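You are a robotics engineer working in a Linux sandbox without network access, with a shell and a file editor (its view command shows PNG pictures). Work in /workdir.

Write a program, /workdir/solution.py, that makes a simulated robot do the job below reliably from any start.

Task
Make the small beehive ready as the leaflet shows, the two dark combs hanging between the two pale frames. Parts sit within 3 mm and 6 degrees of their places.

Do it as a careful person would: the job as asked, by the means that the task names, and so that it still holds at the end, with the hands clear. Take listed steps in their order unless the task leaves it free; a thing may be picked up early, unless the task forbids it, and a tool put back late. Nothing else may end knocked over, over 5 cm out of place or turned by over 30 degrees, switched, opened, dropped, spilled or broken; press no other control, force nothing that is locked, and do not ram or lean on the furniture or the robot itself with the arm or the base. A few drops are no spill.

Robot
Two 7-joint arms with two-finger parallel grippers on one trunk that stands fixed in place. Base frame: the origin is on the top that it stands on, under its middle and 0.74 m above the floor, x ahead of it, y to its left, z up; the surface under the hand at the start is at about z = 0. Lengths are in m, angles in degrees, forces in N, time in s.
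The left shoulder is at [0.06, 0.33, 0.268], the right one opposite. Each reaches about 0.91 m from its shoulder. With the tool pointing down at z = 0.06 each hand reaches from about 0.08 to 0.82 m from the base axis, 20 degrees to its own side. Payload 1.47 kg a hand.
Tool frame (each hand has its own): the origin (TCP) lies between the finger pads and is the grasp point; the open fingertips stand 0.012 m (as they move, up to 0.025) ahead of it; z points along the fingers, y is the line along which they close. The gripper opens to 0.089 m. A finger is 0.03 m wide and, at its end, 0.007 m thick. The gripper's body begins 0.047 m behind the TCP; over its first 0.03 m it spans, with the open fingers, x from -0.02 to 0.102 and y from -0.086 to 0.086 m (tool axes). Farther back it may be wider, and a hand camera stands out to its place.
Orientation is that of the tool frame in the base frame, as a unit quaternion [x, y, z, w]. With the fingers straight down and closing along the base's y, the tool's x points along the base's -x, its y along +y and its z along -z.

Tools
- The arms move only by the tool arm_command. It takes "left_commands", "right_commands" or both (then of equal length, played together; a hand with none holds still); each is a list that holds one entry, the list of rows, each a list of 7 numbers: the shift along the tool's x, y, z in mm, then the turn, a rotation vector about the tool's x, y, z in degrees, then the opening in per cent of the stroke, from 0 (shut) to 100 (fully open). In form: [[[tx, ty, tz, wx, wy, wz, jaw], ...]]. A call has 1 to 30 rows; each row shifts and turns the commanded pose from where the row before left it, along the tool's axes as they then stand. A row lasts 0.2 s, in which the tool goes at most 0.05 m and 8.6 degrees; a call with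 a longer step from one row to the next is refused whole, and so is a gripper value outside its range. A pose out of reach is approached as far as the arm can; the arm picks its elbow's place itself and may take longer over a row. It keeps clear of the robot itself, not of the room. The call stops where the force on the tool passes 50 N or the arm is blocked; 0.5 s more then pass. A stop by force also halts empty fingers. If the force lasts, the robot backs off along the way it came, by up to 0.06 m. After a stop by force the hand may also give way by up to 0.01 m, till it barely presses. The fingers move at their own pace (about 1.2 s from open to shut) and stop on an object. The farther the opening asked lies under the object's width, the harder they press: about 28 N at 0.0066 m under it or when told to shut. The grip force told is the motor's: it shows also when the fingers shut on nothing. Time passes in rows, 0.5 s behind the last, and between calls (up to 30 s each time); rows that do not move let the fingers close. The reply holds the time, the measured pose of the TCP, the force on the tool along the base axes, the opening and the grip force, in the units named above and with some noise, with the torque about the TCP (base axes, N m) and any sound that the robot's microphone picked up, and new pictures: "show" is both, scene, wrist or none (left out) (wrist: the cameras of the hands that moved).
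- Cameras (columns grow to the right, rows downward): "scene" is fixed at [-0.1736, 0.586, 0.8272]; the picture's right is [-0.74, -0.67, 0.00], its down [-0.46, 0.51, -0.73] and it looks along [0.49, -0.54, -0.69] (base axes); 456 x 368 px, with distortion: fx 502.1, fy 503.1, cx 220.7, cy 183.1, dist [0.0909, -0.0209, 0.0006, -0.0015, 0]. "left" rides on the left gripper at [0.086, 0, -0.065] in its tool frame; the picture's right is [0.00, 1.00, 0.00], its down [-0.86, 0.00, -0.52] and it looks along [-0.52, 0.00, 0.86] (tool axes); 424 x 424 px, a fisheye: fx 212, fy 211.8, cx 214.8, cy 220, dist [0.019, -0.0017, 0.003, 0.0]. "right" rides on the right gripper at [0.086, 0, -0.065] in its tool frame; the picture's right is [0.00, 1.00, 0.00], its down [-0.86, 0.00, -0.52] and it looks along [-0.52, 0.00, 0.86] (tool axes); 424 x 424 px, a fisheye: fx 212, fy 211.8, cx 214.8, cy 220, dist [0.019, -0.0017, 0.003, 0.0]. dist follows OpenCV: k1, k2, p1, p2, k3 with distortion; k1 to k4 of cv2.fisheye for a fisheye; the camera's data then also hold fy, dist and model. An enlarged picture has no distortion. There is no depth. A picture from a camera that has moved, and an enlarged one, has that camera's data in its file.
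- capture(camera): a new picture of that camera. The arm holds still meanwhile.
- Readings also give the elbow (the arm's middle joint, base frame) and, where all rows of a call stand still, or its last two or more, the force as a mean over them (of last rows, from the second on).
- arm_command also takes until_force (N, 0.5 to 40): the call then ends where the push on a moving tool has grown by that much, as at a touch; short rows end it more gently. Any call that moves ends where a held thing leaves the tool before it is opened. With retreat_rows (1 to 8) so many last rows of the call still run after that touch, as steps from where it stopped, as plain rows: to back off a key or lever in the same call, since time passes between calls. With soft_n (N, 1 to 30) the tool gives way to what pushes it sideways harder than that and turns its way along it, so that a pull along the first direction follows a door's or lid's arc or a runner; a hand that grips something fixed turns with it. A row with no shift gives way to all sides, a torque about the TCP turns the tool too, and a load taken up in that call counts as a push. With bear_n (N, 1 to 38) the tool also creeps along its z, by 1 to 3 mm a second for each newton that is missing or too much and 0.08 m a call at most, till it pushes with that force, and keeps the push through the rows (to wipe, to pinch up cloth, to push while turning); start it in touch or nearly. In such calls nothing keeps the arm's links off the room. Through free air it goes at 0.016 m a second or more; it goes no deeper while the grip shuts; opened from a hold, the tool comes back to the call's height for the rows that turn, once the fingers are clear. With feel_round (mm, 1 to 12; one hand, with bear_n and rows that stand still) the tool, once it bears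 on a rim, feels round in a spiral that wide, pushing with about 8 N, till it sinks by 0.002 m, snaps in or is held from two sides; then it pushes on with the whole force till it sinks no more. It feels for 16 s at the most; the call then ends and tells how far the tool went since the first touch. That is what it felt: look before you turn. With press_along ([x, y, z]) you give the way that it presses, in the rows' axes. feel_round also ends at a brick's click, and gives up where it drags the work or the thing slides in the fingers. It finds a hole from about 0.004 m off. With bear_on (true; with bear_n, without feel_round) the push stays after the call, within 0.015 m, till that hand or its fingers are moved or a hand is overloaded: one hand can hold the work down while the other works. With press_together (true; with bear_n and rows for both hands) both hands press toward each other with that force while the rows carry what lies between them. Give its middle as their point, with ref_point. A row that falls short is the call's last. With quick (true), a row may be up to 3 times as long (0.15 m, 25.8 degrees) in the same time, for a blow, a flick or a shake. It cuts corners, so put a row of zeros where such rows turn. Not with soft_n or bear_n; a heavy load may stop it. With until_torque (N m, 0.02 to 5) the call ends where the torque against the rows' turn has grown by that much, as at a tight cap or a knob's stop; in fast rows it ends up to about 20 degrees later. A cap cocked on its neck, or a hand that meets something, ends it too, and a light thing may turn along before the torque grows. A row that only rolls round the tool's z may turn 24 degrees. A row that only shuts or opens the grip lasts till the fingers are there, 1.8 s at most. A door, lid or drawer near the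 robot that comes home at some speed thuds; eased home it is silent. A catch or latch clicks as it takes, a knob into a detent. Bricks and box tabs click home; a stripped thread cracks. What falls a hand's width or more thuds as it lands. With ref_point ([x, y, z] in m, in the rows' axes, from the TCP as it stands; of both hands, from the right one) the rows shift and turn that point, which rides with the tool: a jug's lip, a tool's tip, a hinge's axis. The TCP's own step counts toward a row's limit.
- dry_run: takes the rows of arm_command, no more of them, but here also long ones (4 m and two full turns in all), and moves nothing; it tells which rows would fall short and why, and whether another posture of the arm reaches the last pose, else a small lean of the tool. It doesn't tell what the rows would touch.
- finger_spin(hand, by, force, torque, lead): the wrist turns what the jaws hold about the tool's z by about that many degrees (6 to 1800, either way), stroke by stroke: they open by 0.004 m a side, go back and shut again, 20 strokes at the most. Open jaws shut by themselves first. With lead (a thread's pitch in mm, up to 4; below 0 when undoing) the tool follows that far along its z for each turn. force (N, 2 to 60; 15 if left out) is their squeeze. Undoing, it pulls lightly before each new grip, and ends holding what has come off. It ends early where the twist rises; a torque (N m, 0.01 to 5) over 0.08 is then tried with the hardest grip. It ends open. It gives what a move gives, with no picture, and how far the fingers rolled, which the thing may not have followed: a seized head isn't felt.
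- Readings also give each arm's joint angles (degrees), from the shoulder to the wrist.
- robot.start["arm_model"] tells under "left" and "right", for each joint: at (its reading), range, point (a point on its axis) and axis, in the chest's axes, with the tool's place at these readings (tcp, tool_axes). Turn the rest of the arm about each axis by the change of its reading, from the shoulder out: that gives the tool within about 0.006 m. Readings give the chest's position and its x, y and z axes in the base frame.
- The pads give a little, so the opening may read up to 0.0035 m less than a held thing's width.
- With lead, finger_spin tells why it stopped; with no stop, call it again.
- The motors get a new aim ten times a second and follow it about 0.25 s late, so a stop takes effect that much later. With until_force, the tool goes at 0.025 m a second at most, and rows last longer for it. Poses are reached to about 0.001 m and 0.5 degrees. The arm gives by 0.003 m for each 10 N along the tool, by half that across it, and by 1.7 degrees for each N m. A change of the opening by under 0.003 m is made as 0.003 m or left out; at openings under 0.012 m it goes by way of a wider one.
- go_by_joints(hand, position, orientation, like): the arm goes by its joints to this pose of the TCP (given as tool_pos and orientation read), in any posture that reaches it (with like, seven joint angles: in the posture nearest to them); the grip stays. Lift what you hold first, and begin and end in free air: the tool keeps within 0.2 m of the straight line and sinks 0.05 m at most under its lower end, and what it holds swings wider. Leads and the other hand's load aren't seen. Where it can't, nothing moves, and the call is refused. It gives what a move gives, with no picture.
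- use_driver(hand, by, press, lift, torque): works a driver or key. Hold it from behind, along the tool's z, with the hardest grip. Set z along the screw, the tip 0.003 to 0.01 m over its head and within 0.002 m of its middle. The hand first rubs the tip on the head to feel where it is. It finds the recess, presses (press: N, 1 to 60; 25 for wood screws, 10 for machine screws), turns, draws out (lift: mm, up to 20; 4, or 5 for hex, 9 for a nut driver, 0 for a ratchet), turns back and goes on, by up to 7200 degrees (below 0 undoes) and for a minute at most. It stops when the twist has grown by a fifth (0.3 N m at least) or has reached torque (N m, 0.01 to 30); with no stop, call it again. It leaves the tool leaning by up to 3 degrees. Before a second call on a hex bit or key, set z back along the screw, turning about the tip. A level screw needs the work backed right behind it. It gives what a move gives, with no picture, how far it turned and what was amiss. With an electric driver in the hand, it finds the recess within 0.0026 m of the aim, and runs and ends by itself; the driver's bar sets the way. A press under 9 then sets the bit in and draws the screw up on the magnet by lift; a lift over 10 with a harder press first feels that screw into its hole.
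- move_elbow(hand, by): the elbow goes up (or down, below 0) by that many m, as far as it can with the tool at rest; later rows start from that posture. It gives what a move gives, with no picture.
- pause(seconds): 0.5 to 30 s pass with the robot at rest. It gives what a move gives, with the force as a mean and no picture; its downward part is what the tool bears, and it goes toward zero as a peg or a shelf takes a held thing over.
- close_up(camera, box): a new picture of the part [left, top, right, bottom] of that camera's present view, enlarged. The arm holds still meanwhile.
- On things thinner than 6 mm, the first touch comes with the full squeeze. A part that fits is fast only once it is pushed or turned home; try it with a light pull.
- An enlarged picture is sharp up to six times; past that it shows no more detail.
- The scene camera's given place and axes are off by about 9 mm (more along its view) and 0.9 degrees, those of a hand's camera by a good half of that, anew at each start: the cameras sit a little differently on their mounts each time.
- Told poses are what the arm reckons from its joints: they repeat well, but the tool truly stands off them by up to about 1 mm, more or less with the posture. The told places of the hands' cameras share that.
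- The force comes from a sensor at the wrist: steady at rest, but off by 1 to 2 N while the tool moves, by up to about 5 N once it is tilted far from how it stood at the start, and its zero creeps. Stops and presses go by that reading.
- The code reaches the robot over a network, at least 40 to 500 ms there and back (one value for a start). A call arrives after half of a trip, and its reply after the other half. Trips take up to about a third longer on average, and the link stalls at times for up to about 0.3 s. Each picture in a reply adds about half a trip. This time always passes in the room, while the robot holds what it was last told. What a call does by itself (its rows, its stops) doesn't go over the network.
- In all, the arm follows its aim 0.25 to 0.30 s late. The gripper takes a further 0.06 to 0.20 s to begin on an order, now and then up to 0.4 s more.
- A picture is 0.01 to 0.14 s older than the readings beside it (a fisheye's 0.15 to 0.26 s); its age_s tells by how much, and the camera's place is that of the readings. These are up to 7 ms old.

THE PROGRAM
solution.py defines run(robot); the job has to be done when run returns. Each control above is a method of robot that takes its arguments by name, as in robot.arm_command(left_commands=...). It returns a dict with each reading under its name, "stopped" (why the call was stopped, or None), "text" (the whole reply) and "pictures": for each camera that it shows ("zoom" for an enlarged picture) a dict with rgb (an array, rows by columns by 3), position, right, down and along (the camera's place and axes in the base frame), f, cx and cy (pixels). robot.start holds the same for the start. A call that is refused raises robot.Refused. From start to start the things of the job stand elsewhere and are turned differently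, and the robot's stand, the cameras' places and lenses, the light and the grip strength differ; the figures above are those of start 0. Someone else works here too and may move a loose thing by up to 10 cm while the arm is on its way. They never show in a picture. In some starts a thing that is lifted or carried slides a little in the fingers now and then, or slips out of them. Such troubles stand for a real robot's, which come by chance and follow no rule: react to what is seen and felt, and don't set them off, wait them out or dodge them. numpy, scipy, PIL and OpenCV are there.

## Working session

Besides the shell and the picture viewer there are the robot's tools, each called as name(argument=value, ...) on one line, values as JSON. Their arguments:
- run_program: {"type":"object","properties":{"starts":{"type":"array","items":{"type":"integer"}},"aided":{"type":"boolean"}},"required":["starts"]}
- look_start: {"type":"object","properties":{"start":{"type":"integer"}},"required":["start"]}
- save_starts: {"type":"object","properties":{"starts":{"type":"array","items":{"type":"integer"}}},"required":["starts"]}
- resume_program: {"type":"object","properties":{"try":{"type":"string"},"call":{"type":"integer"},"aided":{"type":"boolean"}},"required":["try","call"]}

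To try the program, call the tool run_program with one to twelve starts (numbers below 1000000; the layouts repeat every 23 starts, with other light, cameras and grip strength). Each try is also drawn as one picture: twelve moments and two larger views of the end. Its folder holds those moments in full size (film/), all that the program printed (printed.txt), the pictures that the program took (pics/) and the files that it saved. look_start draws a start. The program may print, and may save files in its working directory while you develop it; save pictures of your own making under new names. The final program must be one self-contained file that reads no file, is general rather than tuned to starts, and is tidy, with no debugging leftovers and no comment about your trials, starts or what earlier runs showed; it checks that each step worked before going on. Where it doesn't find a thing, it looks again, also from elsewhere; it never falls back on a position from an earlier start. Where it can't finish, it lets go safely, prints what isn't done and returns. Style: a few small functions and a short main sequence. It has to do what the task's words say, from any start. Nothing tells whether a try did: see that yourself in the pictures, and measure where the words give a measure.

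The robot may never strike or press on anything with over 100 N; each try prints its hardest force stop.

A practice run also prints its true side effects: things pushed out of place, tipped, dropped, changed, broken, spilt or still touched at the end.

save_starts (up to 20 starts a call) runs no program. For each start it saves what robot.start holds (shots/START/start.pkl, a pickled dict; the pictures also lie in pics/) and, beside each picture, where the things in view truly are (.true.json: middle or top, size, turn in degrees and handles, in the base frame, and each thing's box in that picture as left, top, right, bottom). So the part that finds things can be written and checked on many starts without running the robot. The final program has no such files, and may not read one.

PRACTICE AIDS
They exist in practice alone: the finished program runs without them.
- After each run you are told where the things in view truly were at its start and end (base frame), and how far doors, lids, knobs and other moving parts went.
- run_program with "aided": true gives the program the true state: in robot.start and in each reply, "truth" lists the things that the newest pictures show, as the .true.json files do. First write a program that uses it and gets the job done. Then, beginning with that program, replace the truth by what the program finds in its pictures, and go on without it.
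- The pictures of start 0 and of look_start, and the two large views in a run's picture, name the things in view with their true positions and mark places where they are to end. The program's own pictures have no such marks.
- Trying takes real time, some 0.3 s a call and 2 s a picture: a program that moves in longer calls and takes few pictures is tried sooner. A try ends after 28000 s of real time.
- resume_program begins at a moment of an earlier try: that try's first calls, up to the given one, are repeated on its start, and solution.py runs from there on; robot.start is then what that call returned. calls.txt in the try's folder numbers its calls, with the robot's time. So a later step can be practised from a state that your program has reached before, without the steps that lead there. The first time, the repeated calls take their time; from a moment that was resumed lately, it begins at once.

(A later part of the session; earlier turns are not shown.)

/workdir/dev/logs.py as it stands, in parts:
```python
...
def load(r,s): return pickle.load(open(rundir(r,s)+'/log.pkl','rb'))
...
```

```bash
cd /workdir/dev; python3 ev.py 33 | cut -c1-260; cat /tmp/false.txt | sort -k1,1 -k4,4 | cut -c1-110
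```

```text
--- 100 end 847
  171 excluder SLIP queen excluder by [-0.6 -0.5 3.6] tilt 0 dyaw 0 z 61
  406 comb SLIP comb by [-0.4 -0.6 6.2] tilt 0 dyaw -0 z 193
  536 slide -- hand_over entrance slide left side(w50 c0) right grasp(w14 c0)
  790 MOVED hive box [-1. -3.  0.] 1 since 769
--- 101 end 1133
  630 slide -- hand_over entrance slide left side(w50 c0) right grasp(w14 c0)
  759 board TROUBLE the fingers met something
  772 MOVED crown board [57.  4.  0.] -6 since 755
  818 board hunt fit#405 crown board [92, 93, 94, 96, 95] near [ 193. -465. 4.] share 0.79 (array([ 251., -461., 13.]), 'tilt 2') true ([0.251, -0.462, 0.012], 0)
  864 board hunt fit#406 crown board [97, 98, 99] near [ 251. -461. 13.] share 0.88 (array([ 251., -461., 10.]), 'tilt 0') true ([0.251, -0.462, 0.012], 0)
--- 102 end 949
  540 slide -- hand_over entrance slide left side(w50 c0) right grasp(w14 c0)
  701 bung TROUBLE it is not where it was
  701 MOVED feed bung [  6. -56.   0.] 3 since 698
  748 bung nt fit#458 feed bung [102, 103, 104, 106, 105] near [ 110. -518. 3.] share 0.83 (array([ 115., -574., 10.]), 'tilt 5') true ([0.116, -0.574, 0.01], 0)
  792 bung hunt fit#459 feed bung [107, 108, 109] near [ 115. -574. 9.] share 0.73 (array([ 115., -575., 10.]), 'tilt 0') true ([0.116, -0.574, 0.01], 0)
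  848 bung  r ar 2 [ 266.7 -243.3 148.8 9.9 11.9 -179.5] gap 36.0 F [-0.2 0.3 -0.5] STOP row 2 (right hand): it sank and bears again, or is held from two sides
--- 103 end 1010
  524 slide -- hand_over entrance slide left side(w50 c0) right grasp(w14 c0)
  644 board TROUBLE it is not where it was
  644 MOVED crown board [-64.  67.   0.] 2 since 639
  694 board hunt fit#393 crown board [95, 94, 90, 93, 89] near [ 281. -172. 3.] share 0.81 (array([ 217., -105., 12.]), 'tilt 0') true ([0.217, -0.105, 0.012], 0)
  739 board hunt fit#394 crown board [96, 97, 98] near [ 217. -106. 12.] share 0.82 (array([ 217., -106., 11.]), 'tilt 0') true ([0.217, -0.105, 0.012], 0)
--- 104 end 873
  421 comb SLIP comb by [-1.2 1. 2.7] tilt 1 dyaw 1 z 83
  535 slide -- hand_over entrance slide left side(w50 c0) right grasp(w14 c0)
  812 cage  r ar 2 [227.6 125. 148.4 61.9 23.9 179.4] gap 23.8 F [-0.2 -0.1 0.4] STOP row 2 (right hand): it sank and bears again, or is held from two sides
  844 roof SLIP roof by [ 0.8 -0.9 6.5] tilt 1 dyaw -0 z 189
--- 105 end 841
  184 excluder SLIP queen excluder by [-0.6 0.2 2.2] tilt 1 dyaw 0 z 65
  513 slide -- hand_over entrance slide left side(w50 c0) right grasp(w14 c0)
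  757 cage SLIP queen cage by [-0.9 -1.4 1.7] tilt 1 dyaw -9 z 193
--- 106 end 1453
  563 slide -- hand_over entrance slide left side(w50 c0) right grasp(w14 c0)
  615 slide TROUBLE the fingers met something
  621 slide -- put_aside left
  684 slide nt fit#384 entrance slide [93, 92, 98, 97, 91] near [382. 30. 77.] share 0.53 (array([ 194., -146., 21.]), 'tilt 79') true ([0.464, 0.466, 0.005], 71)
  729 slide hunt fit#385 entrance slide [99, 100, 101] near [382. 30. 90.] share 0.84 (array([395., 7., 2.]), 'tilt 82') true ([0.464, 0.466, 0.005], 71)
  729 slide -- push entrance slide
  729 slide TROUBLE no arm can reach it
  807 slide it#406 entrance slide [105, 110, 106, 111, 104] near [395. 7. 1.] share 0.46 (array([ 194., -145., 32.]), 'tilt 113') true ([0.464, 0.466, 0.005], 71)
  851 slide hunt fit#407 entrance slide [112, 113, 114] near [395. 7. 2.] share 0.53 (array([381., 39., 61.]), 'tilt 90') true ([0.464, 0.466, 0.005], 71)
  882 slide hunt fit#408 entrance slide [115, 116, 117] near [464. 466. 4.] share 0.67 (array([464., 466., 4.]), 'tilt 71') true ([0.464, 0.466, 0.005], 71)
  882 slide -- hand_over entrance slide left pinch(w50 c27) right grasp(w14 c10)
  882 slide -- pick left entrance slide pinch(w50 c27)
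  997 slide TROUBLE it does not sit right
 1046 slide  fit#479 entrance slide [132, 131, 137, 136, 130] near [334. 124. 9.] share 0.53 (array([340., 126., 44.]), 'tilt 13') true ([0.335, 0.124, 0.042], 1)
 1090 slide hunt fit#480 entrance slide [138, 139, 140] near [334. 123. 32.] share 0.68 (array([334., 123., 41.]), 'tilt 1') true ([0.335, 0.124, 0.042], 1)
 1090 one TROUBLE it is not to be seen
--- 107 end 1154
  150 excluder SLIP queen excluder by [-0.3 -1.5 5.5] tilt 0 dyaw 0 z 210
  206 trough SLIP feeder trough by [-0.2 0.2 9.8] tilt 0 dyaw 0 z 49
  206 trough  l ar 11 [ 393.2 41.8 131.8 -171.2 0.1 -179.3] gap 0.0 F [ 0. 0.1 -0.3] STOP row 1 (left hand): the held thing left the tool
  206 trough TROUBLE it slipped out of the fingers
  215 MOVED feeder trough [-4.  0.  0.] 0 since 197
  253 trough hunt fit#104 feeder trough [31, 30, 35, 36, 29] near [393. 41. 25.] share 0.63 (array([388., 40., 48.]), 'tilt 1') true ([0.389, 0.041, 0.049], 0)
  298 trough hunt fit#105 feeder trough [37, 38, 39] near [388. 40. 47.] share 0.76 (array([389., 40., 49.]), 'tilt 0') true ([0.389, 0.041, 0.049], 0)
  337 trough SLIP feeder trough by [ 0.5 -0.9 2.9] tilt 0 dyaw 0 z 213
  525 frame SLIP pale frame by [ 1.8 -1.1 1.4] tilt 1 dyaw 0 z 83
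  570 comb SLIP comb by [-1.3 -0.2 88.4] tilt 2 dyaw 0 z 62
  570 comb  l ar 10 [ 261. 21.1 203.4 -175.5 0.1 -180. ] gap 0.0 F [0.1 0.1 0.2] STOP row 6 (left hand): the held thing left the tool
  570 comb TROUBLE it slipped out of the fingers
  619 comb hunt fit#311 comb [76, 81, 80, 75, 74] near [261. 21. 45.] share 0.65 (array([261., 20., 62.]), 'tilt 1') true ([0.262, 0.02, 0.062], 0)
  663 comb hunt fit#312 comb [82, 83, 84] near [261. 20. 62.] share 0.69 (array([263., 20., 63.]), 'tilt 1') true ([0.262, 0.02, 0.062], 0)
  839 slide -- hand_over entrance slide left pinch(w50 c32) right grasp(w14 c10)
  839 slide -- pick left entrance slide pinch(w50 c32)
  963 board SLIP crown board by [ 1.2 -1.1 4. ] tilt 0 dyaw 0 z 162
  970 board TROUBLE it slid in the fingers
 1126 roof SLIP roof by [-0. 2.5 -0.4] tilt 1 dyaw 0 z 195
--- 108 end 861
  544 slide -- hand_over entrance slide right pinch(w50 c32) left grasp(w14 c0)
  544 slide -- pick right entrance slide pinch(w50 c32)
--- 109 end 972
  161 excluder SLIP queen excluder by [ 0.9 -0.3 4.7] tilt 0 dyaw 0 z 211
  216 trough SLIP feeder trough by [-0.7 -0.5 2.5] tilt 0 dyaw 0 z 212
  462 comb SLIP comb by [ 3.1 -0.2 4. ] tilt 3 dyaw 0 z 207
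  515 comb SLIP comb by [ 0.7 -0.8 3.8] tilt 0 dyaw 0 z 195
  593 slide -- hand_over entrance slide left side(w50 c0) right grasp(w14 c10)
  906 cage  r ar 2 [ 237. -222.7 144.5 -29.9 -0.3 -179.8] gap 23.7 F [-0.9 3.3 1.6] STOP row 2 (right hand): it sank and bears again, or is held from two sides
--- 110 end 2465
  212 trough SLIP feeder trough by [ 26.6 14.7 155.9] tilt 0 dyaw 6 z 49
  212 trough  r ar 11 [412.1 38.1 253.3 17.9 -0.3 179.9] gap 0.0 F [-0.4 0.2 -0.2] STOP row 11 (right hand): the held thing left the tool heard: thud
  212 trough TROUBLE it slipped out of the fingers
  224 MOVED feeder trough [30. -4.  0.] 6 since 201
  268 trough hunt fit#104 feeder trough [30, 31, 35, 36, 29] near [412. 38. 61.] share 0.76 (array([443., 35., 48.]), 'tilt 0') true ([0.444, 0.033, 0.049], 0)
  314 trough hunt fit#105 feeder trough [37, 38, 39] near [443. 35. 48.] share 0.86 (array([444., 34., 49.]), 'tilt 0') true ([0.444, 0.033, 0.049], 0)
  382 trough TROUBLE it slid in the fingers
  423 float TROUBLE the right arm has no free way
  482 float hunt fit#203 float [59, 54, 58, 53, 57] near [ 85. -40. 14.] share 0.83 (array([ 84., -40., 46.]), 'tilt 1') true ([0.084, -0.041, 0.045], 0)
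  518 float TROUBLE the right arm has no free way
  529 float hunt fit#204 float [60, 61, 62] near [ 85. -40. 46.] share 0.65 (array([ 83., -40., 45.]), 'tilt 0') true ([0.084, -0.041, 0.045], 0)
  540 float TROUBLE the right arm has no free way
  600 float hunt fit#245 float [72, 67, 71, 66, 70] near [ 83. -40. 13.] share 0.81 (array([ 84., -40., 45.]), 'tilt 1') true ([0.084, -0.041, 0.045], 0)
  633 float TROUBLE the right arm has no free way
  645 float hunt fit#246 float [73, 74, 75] near [ 84. -40. 45.] share 0.66 (array([ 83., -40., 45.]), 'tilt 0') true ([0.084, -0.041, 0.045], 0)
  656 float TROUBLE the right arm has no free way
  714 float hunt fit#287 float [85, 80, 84, 79, 83] near [ 83. -40. 14.] share 0.73 (array([ 84., -40., 46.]), 'tilt 1') true ([0.084, -0.041, 0.045], 0)
  750 float TROUBLE the right arm has no free way
  762 float hunt fit#288 float [86, 87, 88] near [ 84. -40. 45.] share 0.64 (array([ 83., -40., 45.]), 'tilt 0') true ([0.084, -0.041, 0.045], 0)
  948 frame SLIP pale frame by [ 0.5 -0.2 2.5] tilt 1 dyaw 0 z 197
 1130 frame SLIP pale frame by [-2.3 -0.8 -0.2] tilt 1 dyaw -0 z 89
 1143 slide -- hand_over entrance slide left side(w50 c0) right grasp(w14 c10)
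 1255 board TROUBLE it is not where it was
 1255 MOVED crown board [-88.  -3.   0.] -3 since 1251
 1313 board  fit#590 crown board [148, 149, 150, 152, 147] near [ 79. -491. 3.] share 0.84 (array([ -9., -493., 12.]), 'tilt 1') true ([-0.009, -0.495, 0.012], 0)
 1358 board hunt fit#591 crown board [153, 154, 155] near [ -9. -493. 12.] share 0.87 (array([ -10., -494., 11.]), 'tilt 0') true ([-0.009, -0.495, 0.012], 0)
 1408 board SLIP crown board by [ 0.5 -0.7 6. ] tilt 1 dyaw -0 z 173
 1515 cage SLIP queen cage by [ 1.4 -0.3 2.2] tilt 2 dyaw 3 z 193
 1548 cage  r ar 2 [ 304.5 -209.4 149.9 111.3 31.2 -178.8] gap 23.1 F [-0.7 1.4 0.6] STOP row 2 (right hand): it sank and bears again, or is held from two sides
 1557 cage TROUBLE it does not sit right
 1617 cage #715 queen cage [186, 184, 185, 181, 180] near [ 305. -214. 32.] share 0.51 (array([ 315., -204., 142.]), 'tilt 140') true ([0.306, -0.215, 0.106], 0)
 1659 cage hunt fit#716 queen cage [187, 188, 189] near [ 305. -213. 107.] share 0.69 (array([ 306., -214., 107.]), 'tilt 0') true ([0.306, -0.215, 0.106], 0)
 1659 cage -- push queen cage
 1659 cage TROUBLE no arm can reach it
 1743 cage #733 queen cage [199, 198, 197, 194, 193] near [ 306. -214. 32.] share 0.48 (array([ 314., -203., 139.]), 'tilt 136') true ([0.306, -0.215, 0.106], 0)
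 1782 cage hunt fit#734 queen cage [200, 201, 202] near [ 306. -214. 106.] share 0.69 (array([ 305., -214., 106.]), 'tilt 0') true ([0.306, -0.215, 0.106], 0)
 1782 cage -- push queen cage
 1782 cage TROUBLE no arm can reach it
 1868 cage #751 queen cage [210, 212, 207, 206, 211] near [ 305. -214. 32.] share 0.45 (array([ 315., -204., 143.]), 'tilt 143') true ([0.306, -0.215, 0.106], 0)
 1912 cage hunt fit#752 queen cage [213, 214, 215] near [ 306. -214. 106.] share 0.70 (array([ 305., -214., 106.]), 'tilt 1') true ([0.306, -0.215, 0.106], 0)
 1912 cage -- push queen cage
 1912 cage TROUBLE no arm can reach it
 2001 cage #769 queen cage [225, 223, 224, 220, 219] near [ 305. -214. 32.] share 0.49 (array([ 315., -204., 142.]), 'tilt 141') true ([0.306, -0.215, 0.106], 0)
 2040 cage hunt fit#770 queen cage [226, 227, 228] near [ 306. -213. 106.] share 0.68 (array([ 305., -213., 106.]), 'tilt 1') true ([0.306, -0.215, 0.106], 0)
 2040 cage -- push queen cage
 2040 cage TROUBLE no arm can reach it
 2126 cage #787 queen cage [238, 236, 237, 233, 232] near [ 305. -213. 32.] share 0.45 (array([ 313., -202., 140.]), 'tilt 136') true ([0.306, -0.215, 0.106], 0)
 2169 cage hunt fit#788 queen cage [239, 240, 241] near [ 306. -213. 106.] share 0.71 (array([ 305., -213., 107.]), 'tilt 1') true ([0.306, -0.215, 0.106], 0)
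 2169 cage -- push queen cage
 2169 cage TROUBLE no arm can reach it
 2256 cage #805 queen cage [249, 251, 246, 245, 250] near [ 305. -213. 32.] share 0.50 (array([ 314., -204., 143.]), 'tilt 142') true ([0.306, -0.215, 0.106], 0)
 2297 cage hunt fit#806 queen cage [252, 253, 254] near [ 306. -213. 107.] share 0.70 (array([ 305., -214., 106.]), 'tilt 0') true ([0.306, -0.215, 0.106], 0)
 2297 cage -- push queen cage
 2297 cage TROUBLE no arm can reach it
 2383 cage #823 queen cage [264, 262, 263, 259, 258] near [ 305. -214. 32.] share 0.50 (array([ 315., -204., 142.]), 'tilt 140') true ([0.306, -0.215, 0.106], 0)
 2426 cage hunt fit#824 queen cage [265, 266, 267] near [ 306. -214. 106.] share 0.70 (array([ 305., -213., 106.]), 'tilt 1') true ([0.306, -0.215, 0.106], 0)
 2426 cage -- push queen cage
 2426 cage TROUBLE no arm can reach it
--- 111 end 841
  552 slide -- hand_over entrance slide left side(w50 c0) right grasp(w14 c10)
false 54 7 BUNG [ 0.53  0.06  0.2  -2.58  0.    0.2 ] 2.47
false 55 4 BUNG [ 0.97 -0.02  0.12  0.    0.    0.22] 4.19
false 57 6 BUNG [ 0.61 -0.04  0.4  -3.94  0.    0.24] 3.09
false 47 3 CAGE [ 0.43 -0.29  0.3  -3.67  0.    0.24] 1.88
false 48 0 CAGE [ 0.74 -0.02  0.05 -3.64  0.    0.  ] 2.73
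false 55 1 CAGE [ 0.33 -0.07  0.16  0.    0.    0.09] 1.67
false 55 2 CAGE [ 0.54  0.14  0.33 -0.18  0.    0.05] 3.19
false 55 6 CAGE [ 0.6  -0.21  0.16 -1.42  0.    0.11] 2.46
false 57 4 CAGE [ 0.41 -0.29  0.34 -1.96  0.    0.14] 2.07
false 57 5 CAGE [ 0.56 -0.2   0.15 -3.85  0.    0.26] 2.04
false 47 1 COMB [  0.25   0.25   0.03 -12.65 -20.     0.14] -1.13
false 47 7 COMB [0.58 0.   0.29 0.   0.   0.02] 3.11
false 51 1 COMB [ 0.35 -0.12  0.17 -1.13  0.    0.  ] 1.64
false 51 6 COMB [ 0.45  0.09  0.15 -2.69  0.    0.11] 2.00
false 54 1 COMB [ 0.2  -0.36  0.13 -5.5   0.    0.15] 0.25
false 55 0 COMB [ 0.77 -0.01  0.06 -7.12  0.    0.01] 2.53
false 55 3 COMB [ 0.38  0.26  0.11 -3.91  0.    0.09] 1.66
false 55 5 COMB [ 0.4  -0.04  0.15 -1.46  0.    0.06] 1.85
false 57 3 COMB [ 0.43 -0.09  0.14 -1.36  0.    0.18] 1.87
false 57 4 COMB [0. 0. 0. 0. 0. 0.] 0.00
false 47 1 CROWN [  0.33   0.4    0.12   0.   -20.     0.  ] 0.83
false 47 4 CROWN [ 0.22  0.71  0.09 -1.88  0.    0.  ] 1.66
false 47 5 CROWN [ 0.42 -0.25  0.14 -1.46  0.    0.11] 1.68
false 51 5 CROWN [  0.83   0.56   0.02   0.   -20.     0.  ] 2.74
false 54 5 CROWN [  0.72  -0.02   0.05   0.   -20.     0.  ] 1.77
false 55 4 CROWN [  0.5    0.06   0.05   0.   -20.     0.  ] 0.97
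false 57 5 CROWN [ 0.63  0.09  0.14 -1.2   0.    0.04] 2.89
false 47 4 EXCLUDER [ 0.52  0.02  0.47 -0.27  0.    0.21] 3.33
false 50 0 EXCLUDER [ 0.81 -0.19  0.28 -0.78  0.    0.11] 3.72
false 54 1 EXCLUDER [0. 0. 0. 0. 0. 0.] 0.00
false 54 4 EXCLUDER [ 0.39 -0.1   0.29 -0.31  0.    0.19] 2.20
false 54 6 EXCLUDER [ 0.55 -0.25  0.3  -3.69  0.    0.08] 2.39
false 55 7 EXCLUDER [0.56 0.21 0.28 0.   0.   0.  ] 3.22
false 57 0 EXCLUDER [ 0.3  -0.03  0.26 -3.4   0.    0.11] 1.55
false 57 7 EXCLUDER [0.73 0.3  0.43 0.   0.   0.  ] 4.37
false 46 0 FLOAT [ 0.35 -0.07  0.24  0.    0.    0.  ] 1.96
false 47 6 FLOAT [0.48 0.06 0.21 0.   0.   0.  ] 2.56
false 51 1 FLOAT [ 0.42 -0.12  0.19 -6.    0.    0.24] 1.45
false 54 7 FLOAT [ 0.6  -0.03  0.14 -3.02  0.    0.19] 2.44
false 55 2 FLOAT [ 0.47  0.45  0.13 -4.17  0.    0.19] 2.26
false 57 1 FLOAT [ 0.35 -0.11  0.22 -1.99  0.    0.1 ] 1.68
false 57 2 FLOAT [0.3  0.01 0.22 0.   0.   0.  ] 1.80
false 51 0 FOUNDATION [ 0.38 -0.03  0.21  0.    0.    0.  ] 2.08
false 51 3 FOUNDATION [ 0.53 -0.08  0.07 -3.54  0.    0.12] 1.88
false 51 5 FOUNDATION [ 0.52 -0.19  0.18 -0.39  0.    0.1 ] 2.34
false 54 2 FOUNDATION [ 0.52 -0.24  0.23 -2.61  0.    0.28] 2.19
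false 57 3 FOUNDATION [ 0.45 -0.09  0.21 -2.   -0.44  0.04] 2.08
false 57 6 FOUNDATION [ 0.47 -0.    0.23 -3.03  0.    0.05] 2.19
false 47 3 ROOF [  0.61  -0.07   0.06   0.   -20.     0.  ] 1.33
false 47 7 ROOF [ 0.5  -0.01  0.06  0.    0.    0.01] 2.16
false 54 3 ROOF [ 0.43 -0.03  0.13 -2.69  0.    0.01] 1.77
false 57 1 ROOF [  0.67   0.02   0.09   0.   -20.     0.  ] 1.72
false 57 2 ROOF [0.74 0.33 0.14 0.   0.   0.  ] 3.66
false 47 6 SLIDE [ 0.45  0.31  0.18  0.   -0.08  0.  ] 2.60
false 48 0 SLIDE [ 0.74 -0.01  0.21  0.    0.    0.1 ] 3.53
false 50 0 SLIDE [ 0.87 -0.08  0.09 -0.63  0.    0.05] 3.60
false 51 0 SLIDE [ 0.32 -0.62  0.31 -5.77  0.    0.  ] 0.93
false 54 3 SLIDE [ 0.57 -0.3   0.25  0.    0.    0.  ] 2.64
false 54 4 SLIDE [  0.25   0.25   0.18   0.   -20.     0.  ] 0.56
false 55 6 SLIDE [ 0.65 -0.12  0.17  0.    0.    0.  ] 2.93
false 55 7 SLIDE [ 0.64 -0.23  0.23 -0.65  0.    0.05] 2.86
false 46 0 TROUGH [0.4  0.01 0.19 0.   0.   0.01] 2.12
false 47 5 TROUGH [ 0.42 -0.    0.17 -0.89 -9.97  0.  ] 1.45
false 51 3 TROUGH [0.52 0.02 0.25 0.   0.   0.09] 2.76
false 51 6 TROUGH [0.67 0.19 0.41 0.   0.   0.  ] 3.95
false 54 2 TROUGH [ 0.39  0.01  0.34 -0.39  0.    0.15] 2.45
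false 54 5 TROUGH [ 0.37  0.02  0.18 -0.34 -1.78  0.  ] 1.83
false 54 6 TROUGH [ 0.31  0.02  0.15 -0.4   0.    0.02] 1.62
false 55 0 TROUGH [ 0.28 -0.02  0.16 -1.27  0.    0.01] 1.38
false 55 1 TROUGH [ 0.46 -0.04  0.22  0.    0.    0.01] 2.41
false 55 3 TROUGH [ 0.39 -0.02  0.21 -0.71  0.    0.01] 2.06
false 55 5 TROUGH [0.86 0.03 0.56 0.   0.   0.  ] 4.97
false 57 0 TROUGH [ 0.52 -0.03  0.24 -2.67  0.    0.2 ] 2.42
false 57 7 TROUGH [  0.56   0.06   0.16  -0.91 -10.33   0.08] 2.00
true  47 1 BUNG [ 0.79  1.88  0.7  -1.09  0.    0.  ] 6.79
true  54 1 BUNG [ 0.74  0.26  0.63 -0.95  0.    0.12] 4.83
true  55 1 BUNG [0.61 2.16 0.6  0.   0.   0.  ] 6.24
true  57 2 BUNG [0.62 1.83 0.59 0.   0.   0.  ] 5.89
true  51 1 CAGE [0.56 1.21 0.47 0.   0.   0.  ] 4.70
true  55 0 CAGE [ 0.54  1.17  0.35 -2.22  0.    0.15] 4.04
true  57 1 CAGE [0.66 1.5  0.46 0.   0.   0.  ] 5.38
true  47 6 COMB [0.7  0.24 0.34 0.   0.   0.  ] 3.97
true  54 6 COMB [0.63 0.23 0.3  0.   0.   0.  ] 3.57
true  55 6 COMB [0.72 0.21 0.31 0.   0.   0.  ] 3.91
true  57 7 COMB [0.68 0.39 0.28 0.   0.   0.  ] 3.88
true  46 0 CROWN [0.85 0.72 0.44 0.   0.   0.  ] 5.30
true  48 0 CROWN [0.94 0.69 0.43 0.   0.   0.  ] 5.62
true  50 0 CROWN [0.89 0.47 0.47 0.   0.   0.  ] 5.30
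true  47 5 EXCLUDER [0.76 0.39 0.36 0.   0.   0.  ] 4.42
true  51 6 EXCLUDER [0.8  0.12 0.42 0.   0.   0.  ] 4.45
true  54 5 EXCLUDER [0.74 0.17 0.43 0.   0.   0.  ] 4.30
true  55 5 EXCLUDER [  0.8    0.31   0.47   0.   -20.     0.  ] 3.57
true  57 6 EXCLUDER [ 0.71  0.29  0.34 -0.17  0.    0.1 ] 4.03
true  47 3 FLOAT [0.73 1.5  0.54 0.   0.   0.  ] 5.89
true  54 3 FLOAT [0.71 1.74 0.49 0.   0.   0.  ] 5.90
true  55 3 FLOAT [0.71 1.45 0.44 0.   0.   0.  ] 5.47
true  57 4 FLOAT [0.75 1.71 0.52 0.   0.   0.  ] 6.12
true  47 7 FOUNDATION [ 0.77  0.16  0.45 -0.23  0.    0.04] 4.42
true  54 7 FOUNDATION [0.68 0.39 0.28 0.   0.   0.  ] 3.84
true  55 7 FOUNDATION [0.76 0.45 0.24 0.   0.   0.  ] 4.14
true  51 0 ROOF [0.77 0.7  0.41 0.   0.   0.  ] 4.89
true  57 0 ROOF [0.81 0.61 0.41 0.   0.   0.01] 4.95
true  51 3 SLIDE [ 0.77  1.37  0.51 -0.8   0.    0.  ] 5.76
true  54 2 SLIDE [0.83 1.27 0.58 0.   0.   0.  ] 6.16
true  55 2 SLIDE [0.77 1.61 0.46 0.   0.   0.  ] 5.92
true  57 3 SLIDE [0.78 2.14 0.53 0.   0.   0.  ] 6.69
true  47 4 TROUGH [0.86 0.   0.52 0.   0.   0.  ] 4.86
true  51 5 TROUGH [0.67 0.13 0.5  0.   0.   0.  ] 4.14
true  54 4 TROUGH [0.78 0.08 0.53 0.   0.   0.  ] 4.62
true  55 4 TROUGH [0.75 0.2  0.56 0.   0.   0.  ] 4.71
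true  57 5 TROUGH [0.82 0.14 0.37 0.   0.   0.  ] 4.40
```

```bash
cd /workdir/dev; ls ../runs | grep -E "start(14|37|60|83|106)$"; grep -E "find |TROUBLE" ../runs/033_start106/log.txt | cut -c1-150 | head -60; python3 - <<'E'
import json,glob
for s in (14,37,60):
    for f in glob.glob('/workdir/shots/%d/pics/*scene*.true.json'%s):
        for t in json.load(open(f)):
            if t['name'] in('feed bung','crown board'): print(s,t)
E
```

```text
011_start14
025_start14
027_start37
033_start106
  52.5 find hive share 0.49 [ 298.2   43.    -0.2 -176.7    0.     0. ] 3.0s
  52.5 find leaflet share 0.63 [654.2 189.   -0.8 -93.3   0.    0. ] 2.7s
  97.4 find stocked holder share 0.69 [ 288.3  390.3   -0.1 -114.5    0.     0. ] 3.0s
  97.4 find roof share 0.63 [ 499.4 -195.9   -6.8   91.7    0.     0. ] 1.6s
  97.4 find crown board share 0.25 [  81.8 -147.1   -7.9   -3.5    0.     0. ] 2.6s
  97.4 find feeder trough share 0.69 [470.  312.9   1.3 129.3   0.    0. ] 1.7s
  97.4 find entrance slide share 0.65 [498.8 488.8   2.5 -53.5   0.   71. ] 2.0s
  97.4 find queen cage share 0.00 None 0.8s
  97.4 find float share 0.74 [492.  411.5  -0.6   8.1   0.    0. ] 2.0s
  97.4 find float share 0.75 [328.3 617.2  -1.    4.5   0.    0. ] 2.0s
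  97.4 find feed bung share 0.64 [ 295.9 -259.2   -0.2    1.1    0.     0. ] 1.1s
  97.4 find cage stand share 0.36 [ 237.  -112.5   -1.4  -93.4    0.     0. ] 1.9s
 165.0 find crown board share 0.26 [  78.5 -146.7   -1.6   -3.6    0.     0. ] 2.6s
 165.0 find queen cage share 0.00 None 0.8s
 165.0 find cage stand share 0.35 [ 238.7 -112.9   -2.6  -94.3    0.     0. ] 1.9s
 615.0 TROUBLE the fingers met something
 684.4 find crown board share 0.28 [  80.  -146.6   -5.6  175.9    0.     0. ] 2.6s
 684.4 find queen cage share 0.57 [ 481.8 -399.3   -7.9    0.6    0.     0. ] 0.8s
 684.4 find cage stand share 0.37 [ 238.9 -112.5   -0.6  -93.     0.     0. ] 2.0s
 729.4 TROUBLE no arm can reach it
 806.9 find crown board share 0.26 [  76.8 -145.6   -1.6   -3.7    0.     0. ] 2.4s
 806.9 find entrance slide share 0.66 [489.2 484.2   2.3 -54.   -0.   71. ] 2.2s
 806.9 find cage stand share 0.49 [291.9 452.6  -2.8 123.2   0.    0. ] 1.7s
 997.1 TROUBLE it does not sit right
1045.5 find crown board share 0.33 [ 176.2 -153.3   -5.4  176.9    0.     0. ] 2.6s
1090.5 TROUBLE it is not to be seen
1158.0 find crown board share 0.38 [ 171.9 -153.1   -6.7  176.7    0.     0. ] 2.3s
1158.0 TROUBLE it is not to be seen
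1205.5 find crown board share 0.25 [  80.6 -148.3   -5.5   -2.7    0.     0. ] 2.2s
1205.5 TROUBLE it is not to be seen
1253.6 find crown board share 0.31 [ 172.4 -153.    -4.7  176.9    0.     0. ] 2.2s
1253.6 TROUBLE it is not to be seen
1303.9 find crown board share 0.30 [  75.3 -146.7   -5.3  176.3    0.     0. ] 2.3s
1303.9 TROUBLE it is not to be seen
1353.8 find crown board share 0.26 [  76.  -146.1   -2.8   -3.7    0.     0. ] 2.4s
1353.8 TROUBLE it is not to be seen
1400.7 find crown board share 0.26 [  78.5 -146.1   -1.1   -4.1    0.     0. ] 2.5s
1400.7 TROUBLE it is not to be seen
1452.6 find crown board share 0.39 [ 171.3 -152.8   -5.7  176.5    0.     0. ] 2.5s
1452.6 TROUBLE it is not to be seenTraceback (most recent call last):
  File "<stdin>", line 5, in <module>
TypeError: string indices must be integers, not 'str'
```

```bash
cd /workdir/dev; ./lg 33 110 1500 1665 | cut -c1-200
```

```text
1500.0 r ar 5 [192.1 -385.7 101.3 -24.9 32.4 179.8] gap 31.5 F [-1.2 0.3 -1.] 
1503.1 r ar 1 [185.7 -382.3 89.2 -24.4 32.4 179.9] gap 31.5 F [-1.5 0.4 -1.] 
1505.5 r ar 8 4 [173.8 -376.9 68.9 -24.4 32.3 179.9] gap 31.5 F [-1.3 0.2 -1.] 
1506.9 r ar 1 [173.7 -376.9 68.9 -24.4 32.3 179.9] gap 23.1 F [-1.4 0.3 -0.7] 
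1509.1 r ar 7 [174. -377. 93.3 -24.4 32.3 179.9] gap 23.1 F [-1.3 0.4 -1.3] 
1512.1 r ar 11 [172.8 -376.8 224.6 -24.4 32.1 180.] gap 23.1 F [-1.2 0.4 -1.2] 
1514.7 SLIP queen cage by [1.4 -0.3 2.2] tilt 2 dyaw 3 z 193
1514.7 r go 0 [314.8 -197.7 237. 112.1 30.6 -178.1] gap 23.1 F [-1.6 1. -0.4] [48 -26 1 142 -26 81 -55] 
1518.0 r ar 1 [305.2 -207.3 224.2 111.9 30.6 -178.] gap 23.1 F [-1.3 1. -0.4] 
1521.3 r ar 1 [307.2 -208.6 224.5 111.9 30.6 -178.] gap 23.1 F [-1.6 1.1 -0.3] 
1522.3 r ar 1 [307.3 -207.1 224.1 111.9 30.6 -178.] gap 23.1 F [-1.6 1.1 -0.4] 
1524.1 r ar 5 5 [307.5 -207.1 204.1 111.9 30.6 -178.] gap 23.1 F [-1.4 1. -0.4] 
1527.2 r ar 1 [305.8 -206.8 200.6 112.5 30.1 -177.7] gap 23.1 F [-1.5 1. -0.4] 
1528.2 r ar 1 [306.8 -206. 200.3 112.5 30.1 -177.7] gap 23.1 F [-1.4 1.1 -0.5] 
1529.2 r ar 1 [306.4 -207.6 200.3 112.5 30.1 -177.7] gap 23.1 F [-1.6 0.9 -0.4] 
1531.3 r ar 13 3 [306.6 -207.8 194. 112.6 30.2 -177.8] gap 23.1 F [-1.7 0.6 -0.1] STOP row 6 (right hand): touch
1548.5 r ar 2 [304.5 -209.4 149.9 111.3 31.2 -178.8] gap 23.1 F [-0.7 1.4 0.6] STOP row 2 (right hand): it sank and bears again, or is held 
1549.9 r ar 1 [304.5 -209.3 149.9 111.3 31.2 -178.8] gap 31.8 F [-1.6 0.9 -0.3] 
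1551.8 r ar 5 [300.2 -197.9 170.4 111.3 31.2 -178.8] gap 31.8 F [-1.4 0.9 -0.3] 
1553.4 r ar 4 [289.9 -168.3 221.7 111.3 31.1 -178.9] gap 31.8 F [-1.4 1.1 -0.4] 
1556.8 TROUBLE it does not sit right
1558.6 r ar 1 [290. -168.4 221.6 111.3 31.2 -178.8] gap 38.1 F [-1.3 1.1 -0.3] 
1560.7 r ar 6 [280.3 -139.2 273.1 111.3 31.2 -178.8] gap 38.1 F [-1.3 0.9 -0.3] 
1563.1 r go 0 [429.4 -440.8 334.9 55.7 14. -175.4] gap 38.1 F [-1.2 0.7 -0.7] [-14 -10 4 110 -10 91 -65] 
1565.4 r go 0 [149. -800.3 400.6 0.2 0.1 -179.9] gap 38.1 F [-1.3 0.8 -0.8] [-64 2 -15 86 0 92 -80] 
1567.9 l go 0 [150.1 620.3 399.8 -0.1 0.2 -179.9] gap 59.5 F [0.1 0.8 -0.1] [-69 -32 -2 118 -1 94 -71] 
1571.8 l go 0 [329. 580.7 399.8 -0.1 0.2 -179.9] gap 59.5 F [-0.1 0.8 0.] [-41 -20 -1 108 -1 91 -42] 
1576.1 l go 0 [380.1 320.5 399.2 -0.1 0. 180.] gap 59.5 F [-0.1 0.9 -0.1] [2 -29 0 115 0 93 2] 
1580.3 l go 0 [400.3 51.4 400.7 -0.1 0. 180.] gap 59.5 F [0.3 0.7 0.1] [36 -6 3 95 0 91 39] 
1584.3 l go 0 [160.8 79.4 399.9 -0.1 0. 180.] gap 59.5 F [-0.1 0.6 0.3] [65 -38 2 121 1 96 66] 
1589.2 l go 0 [429.7 366.1 417.6 -0.1 0. 180.] gap 59.5 F [0. 0.5 -0.3] [-6 -18 1 104 0 94 -6] 
1592.5 l go 0 [150.5 800. 400. -0.3 0.2 180.] gap 59.5 F [0.1 0.7 -0.1] [-68 2 -12 86 0 92 -80] 
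1594.1 r go 0 [149.8 -620. 399.5 0. -0.2 179.8] gap 38.1 F [-1.2 0.9 -0.6] [-69 -32 -2 118 -1 94 -71] 
1598.1 r go 0 [329.6 -580.1 400.3 0. -0.1 179.9] gap 38.1 F [-1.1 0.7 -0.8] [-41 -20 -1 108 0 91 -42] 
1602.4 r go 0 [379.8 -320.3 400.1 0. 0. 179.9] gap 38.1 F [-1.1 0.8 -0.9] [2 -29 0 115 0 93 2] 
1605.8 r go 0 [399.7 -49.9 399.7 0.1 0. 179.8] gap 38.1 F [-0.8 0.9 -0.8] [37 -6 2 95 0 91 39] 
1609.0 r go 0 [159.7 -80.6 400.5 0.1 -0.2 180.] gap 38.1 F [-1.1 0.9 -0.8] [65 -38 2 122 1 96 66] 
1613.9 r go 0 [429.1 -366.3 417.2 0.2 -0.1 -179.7] gap 38.1 F [-1. 1. -0.9] [-6 -18 0 104 0 94 -6] 
1617.2 r go 0 [151.5 -799.5 400.1 0.2 -0.1 -179.7] gap 38.1 F [-1. 0.9 -0.9] [-69 2 -10 86 1 92 -80] 
1645.7 r go 0 [387.7 -507.9 361.6 -36.7 0.5 -178.] gap 38.1 F [-0.9 1. -0.8] [-23 -20 -5 115 0 85 8] 
1648.5 r go 0 [308.8 -228. 280.3 -74.7 0.1 -179.9] gap 38.1 F [-0.9 0.8 -0.9] [24 -42 -1 144 -1 78 98] 
1653.0 r go 0 [318.5 -207.3 239.4 25.4 0.1 179.9] gap 38.1 F [-1. 1.1 -0.9] [25 -38 0 148 0 70 0] 
1657.5 r go 0 [296.8 -201.3 280.2 125.4 0.1 179.9] gap 38.1 F [-0.9 1. -0.8] [30 -42 -1 144 -1 78 -96] 
1658.7 -- push queen cage
1658.7 TROUBLE no arm can reach it
```

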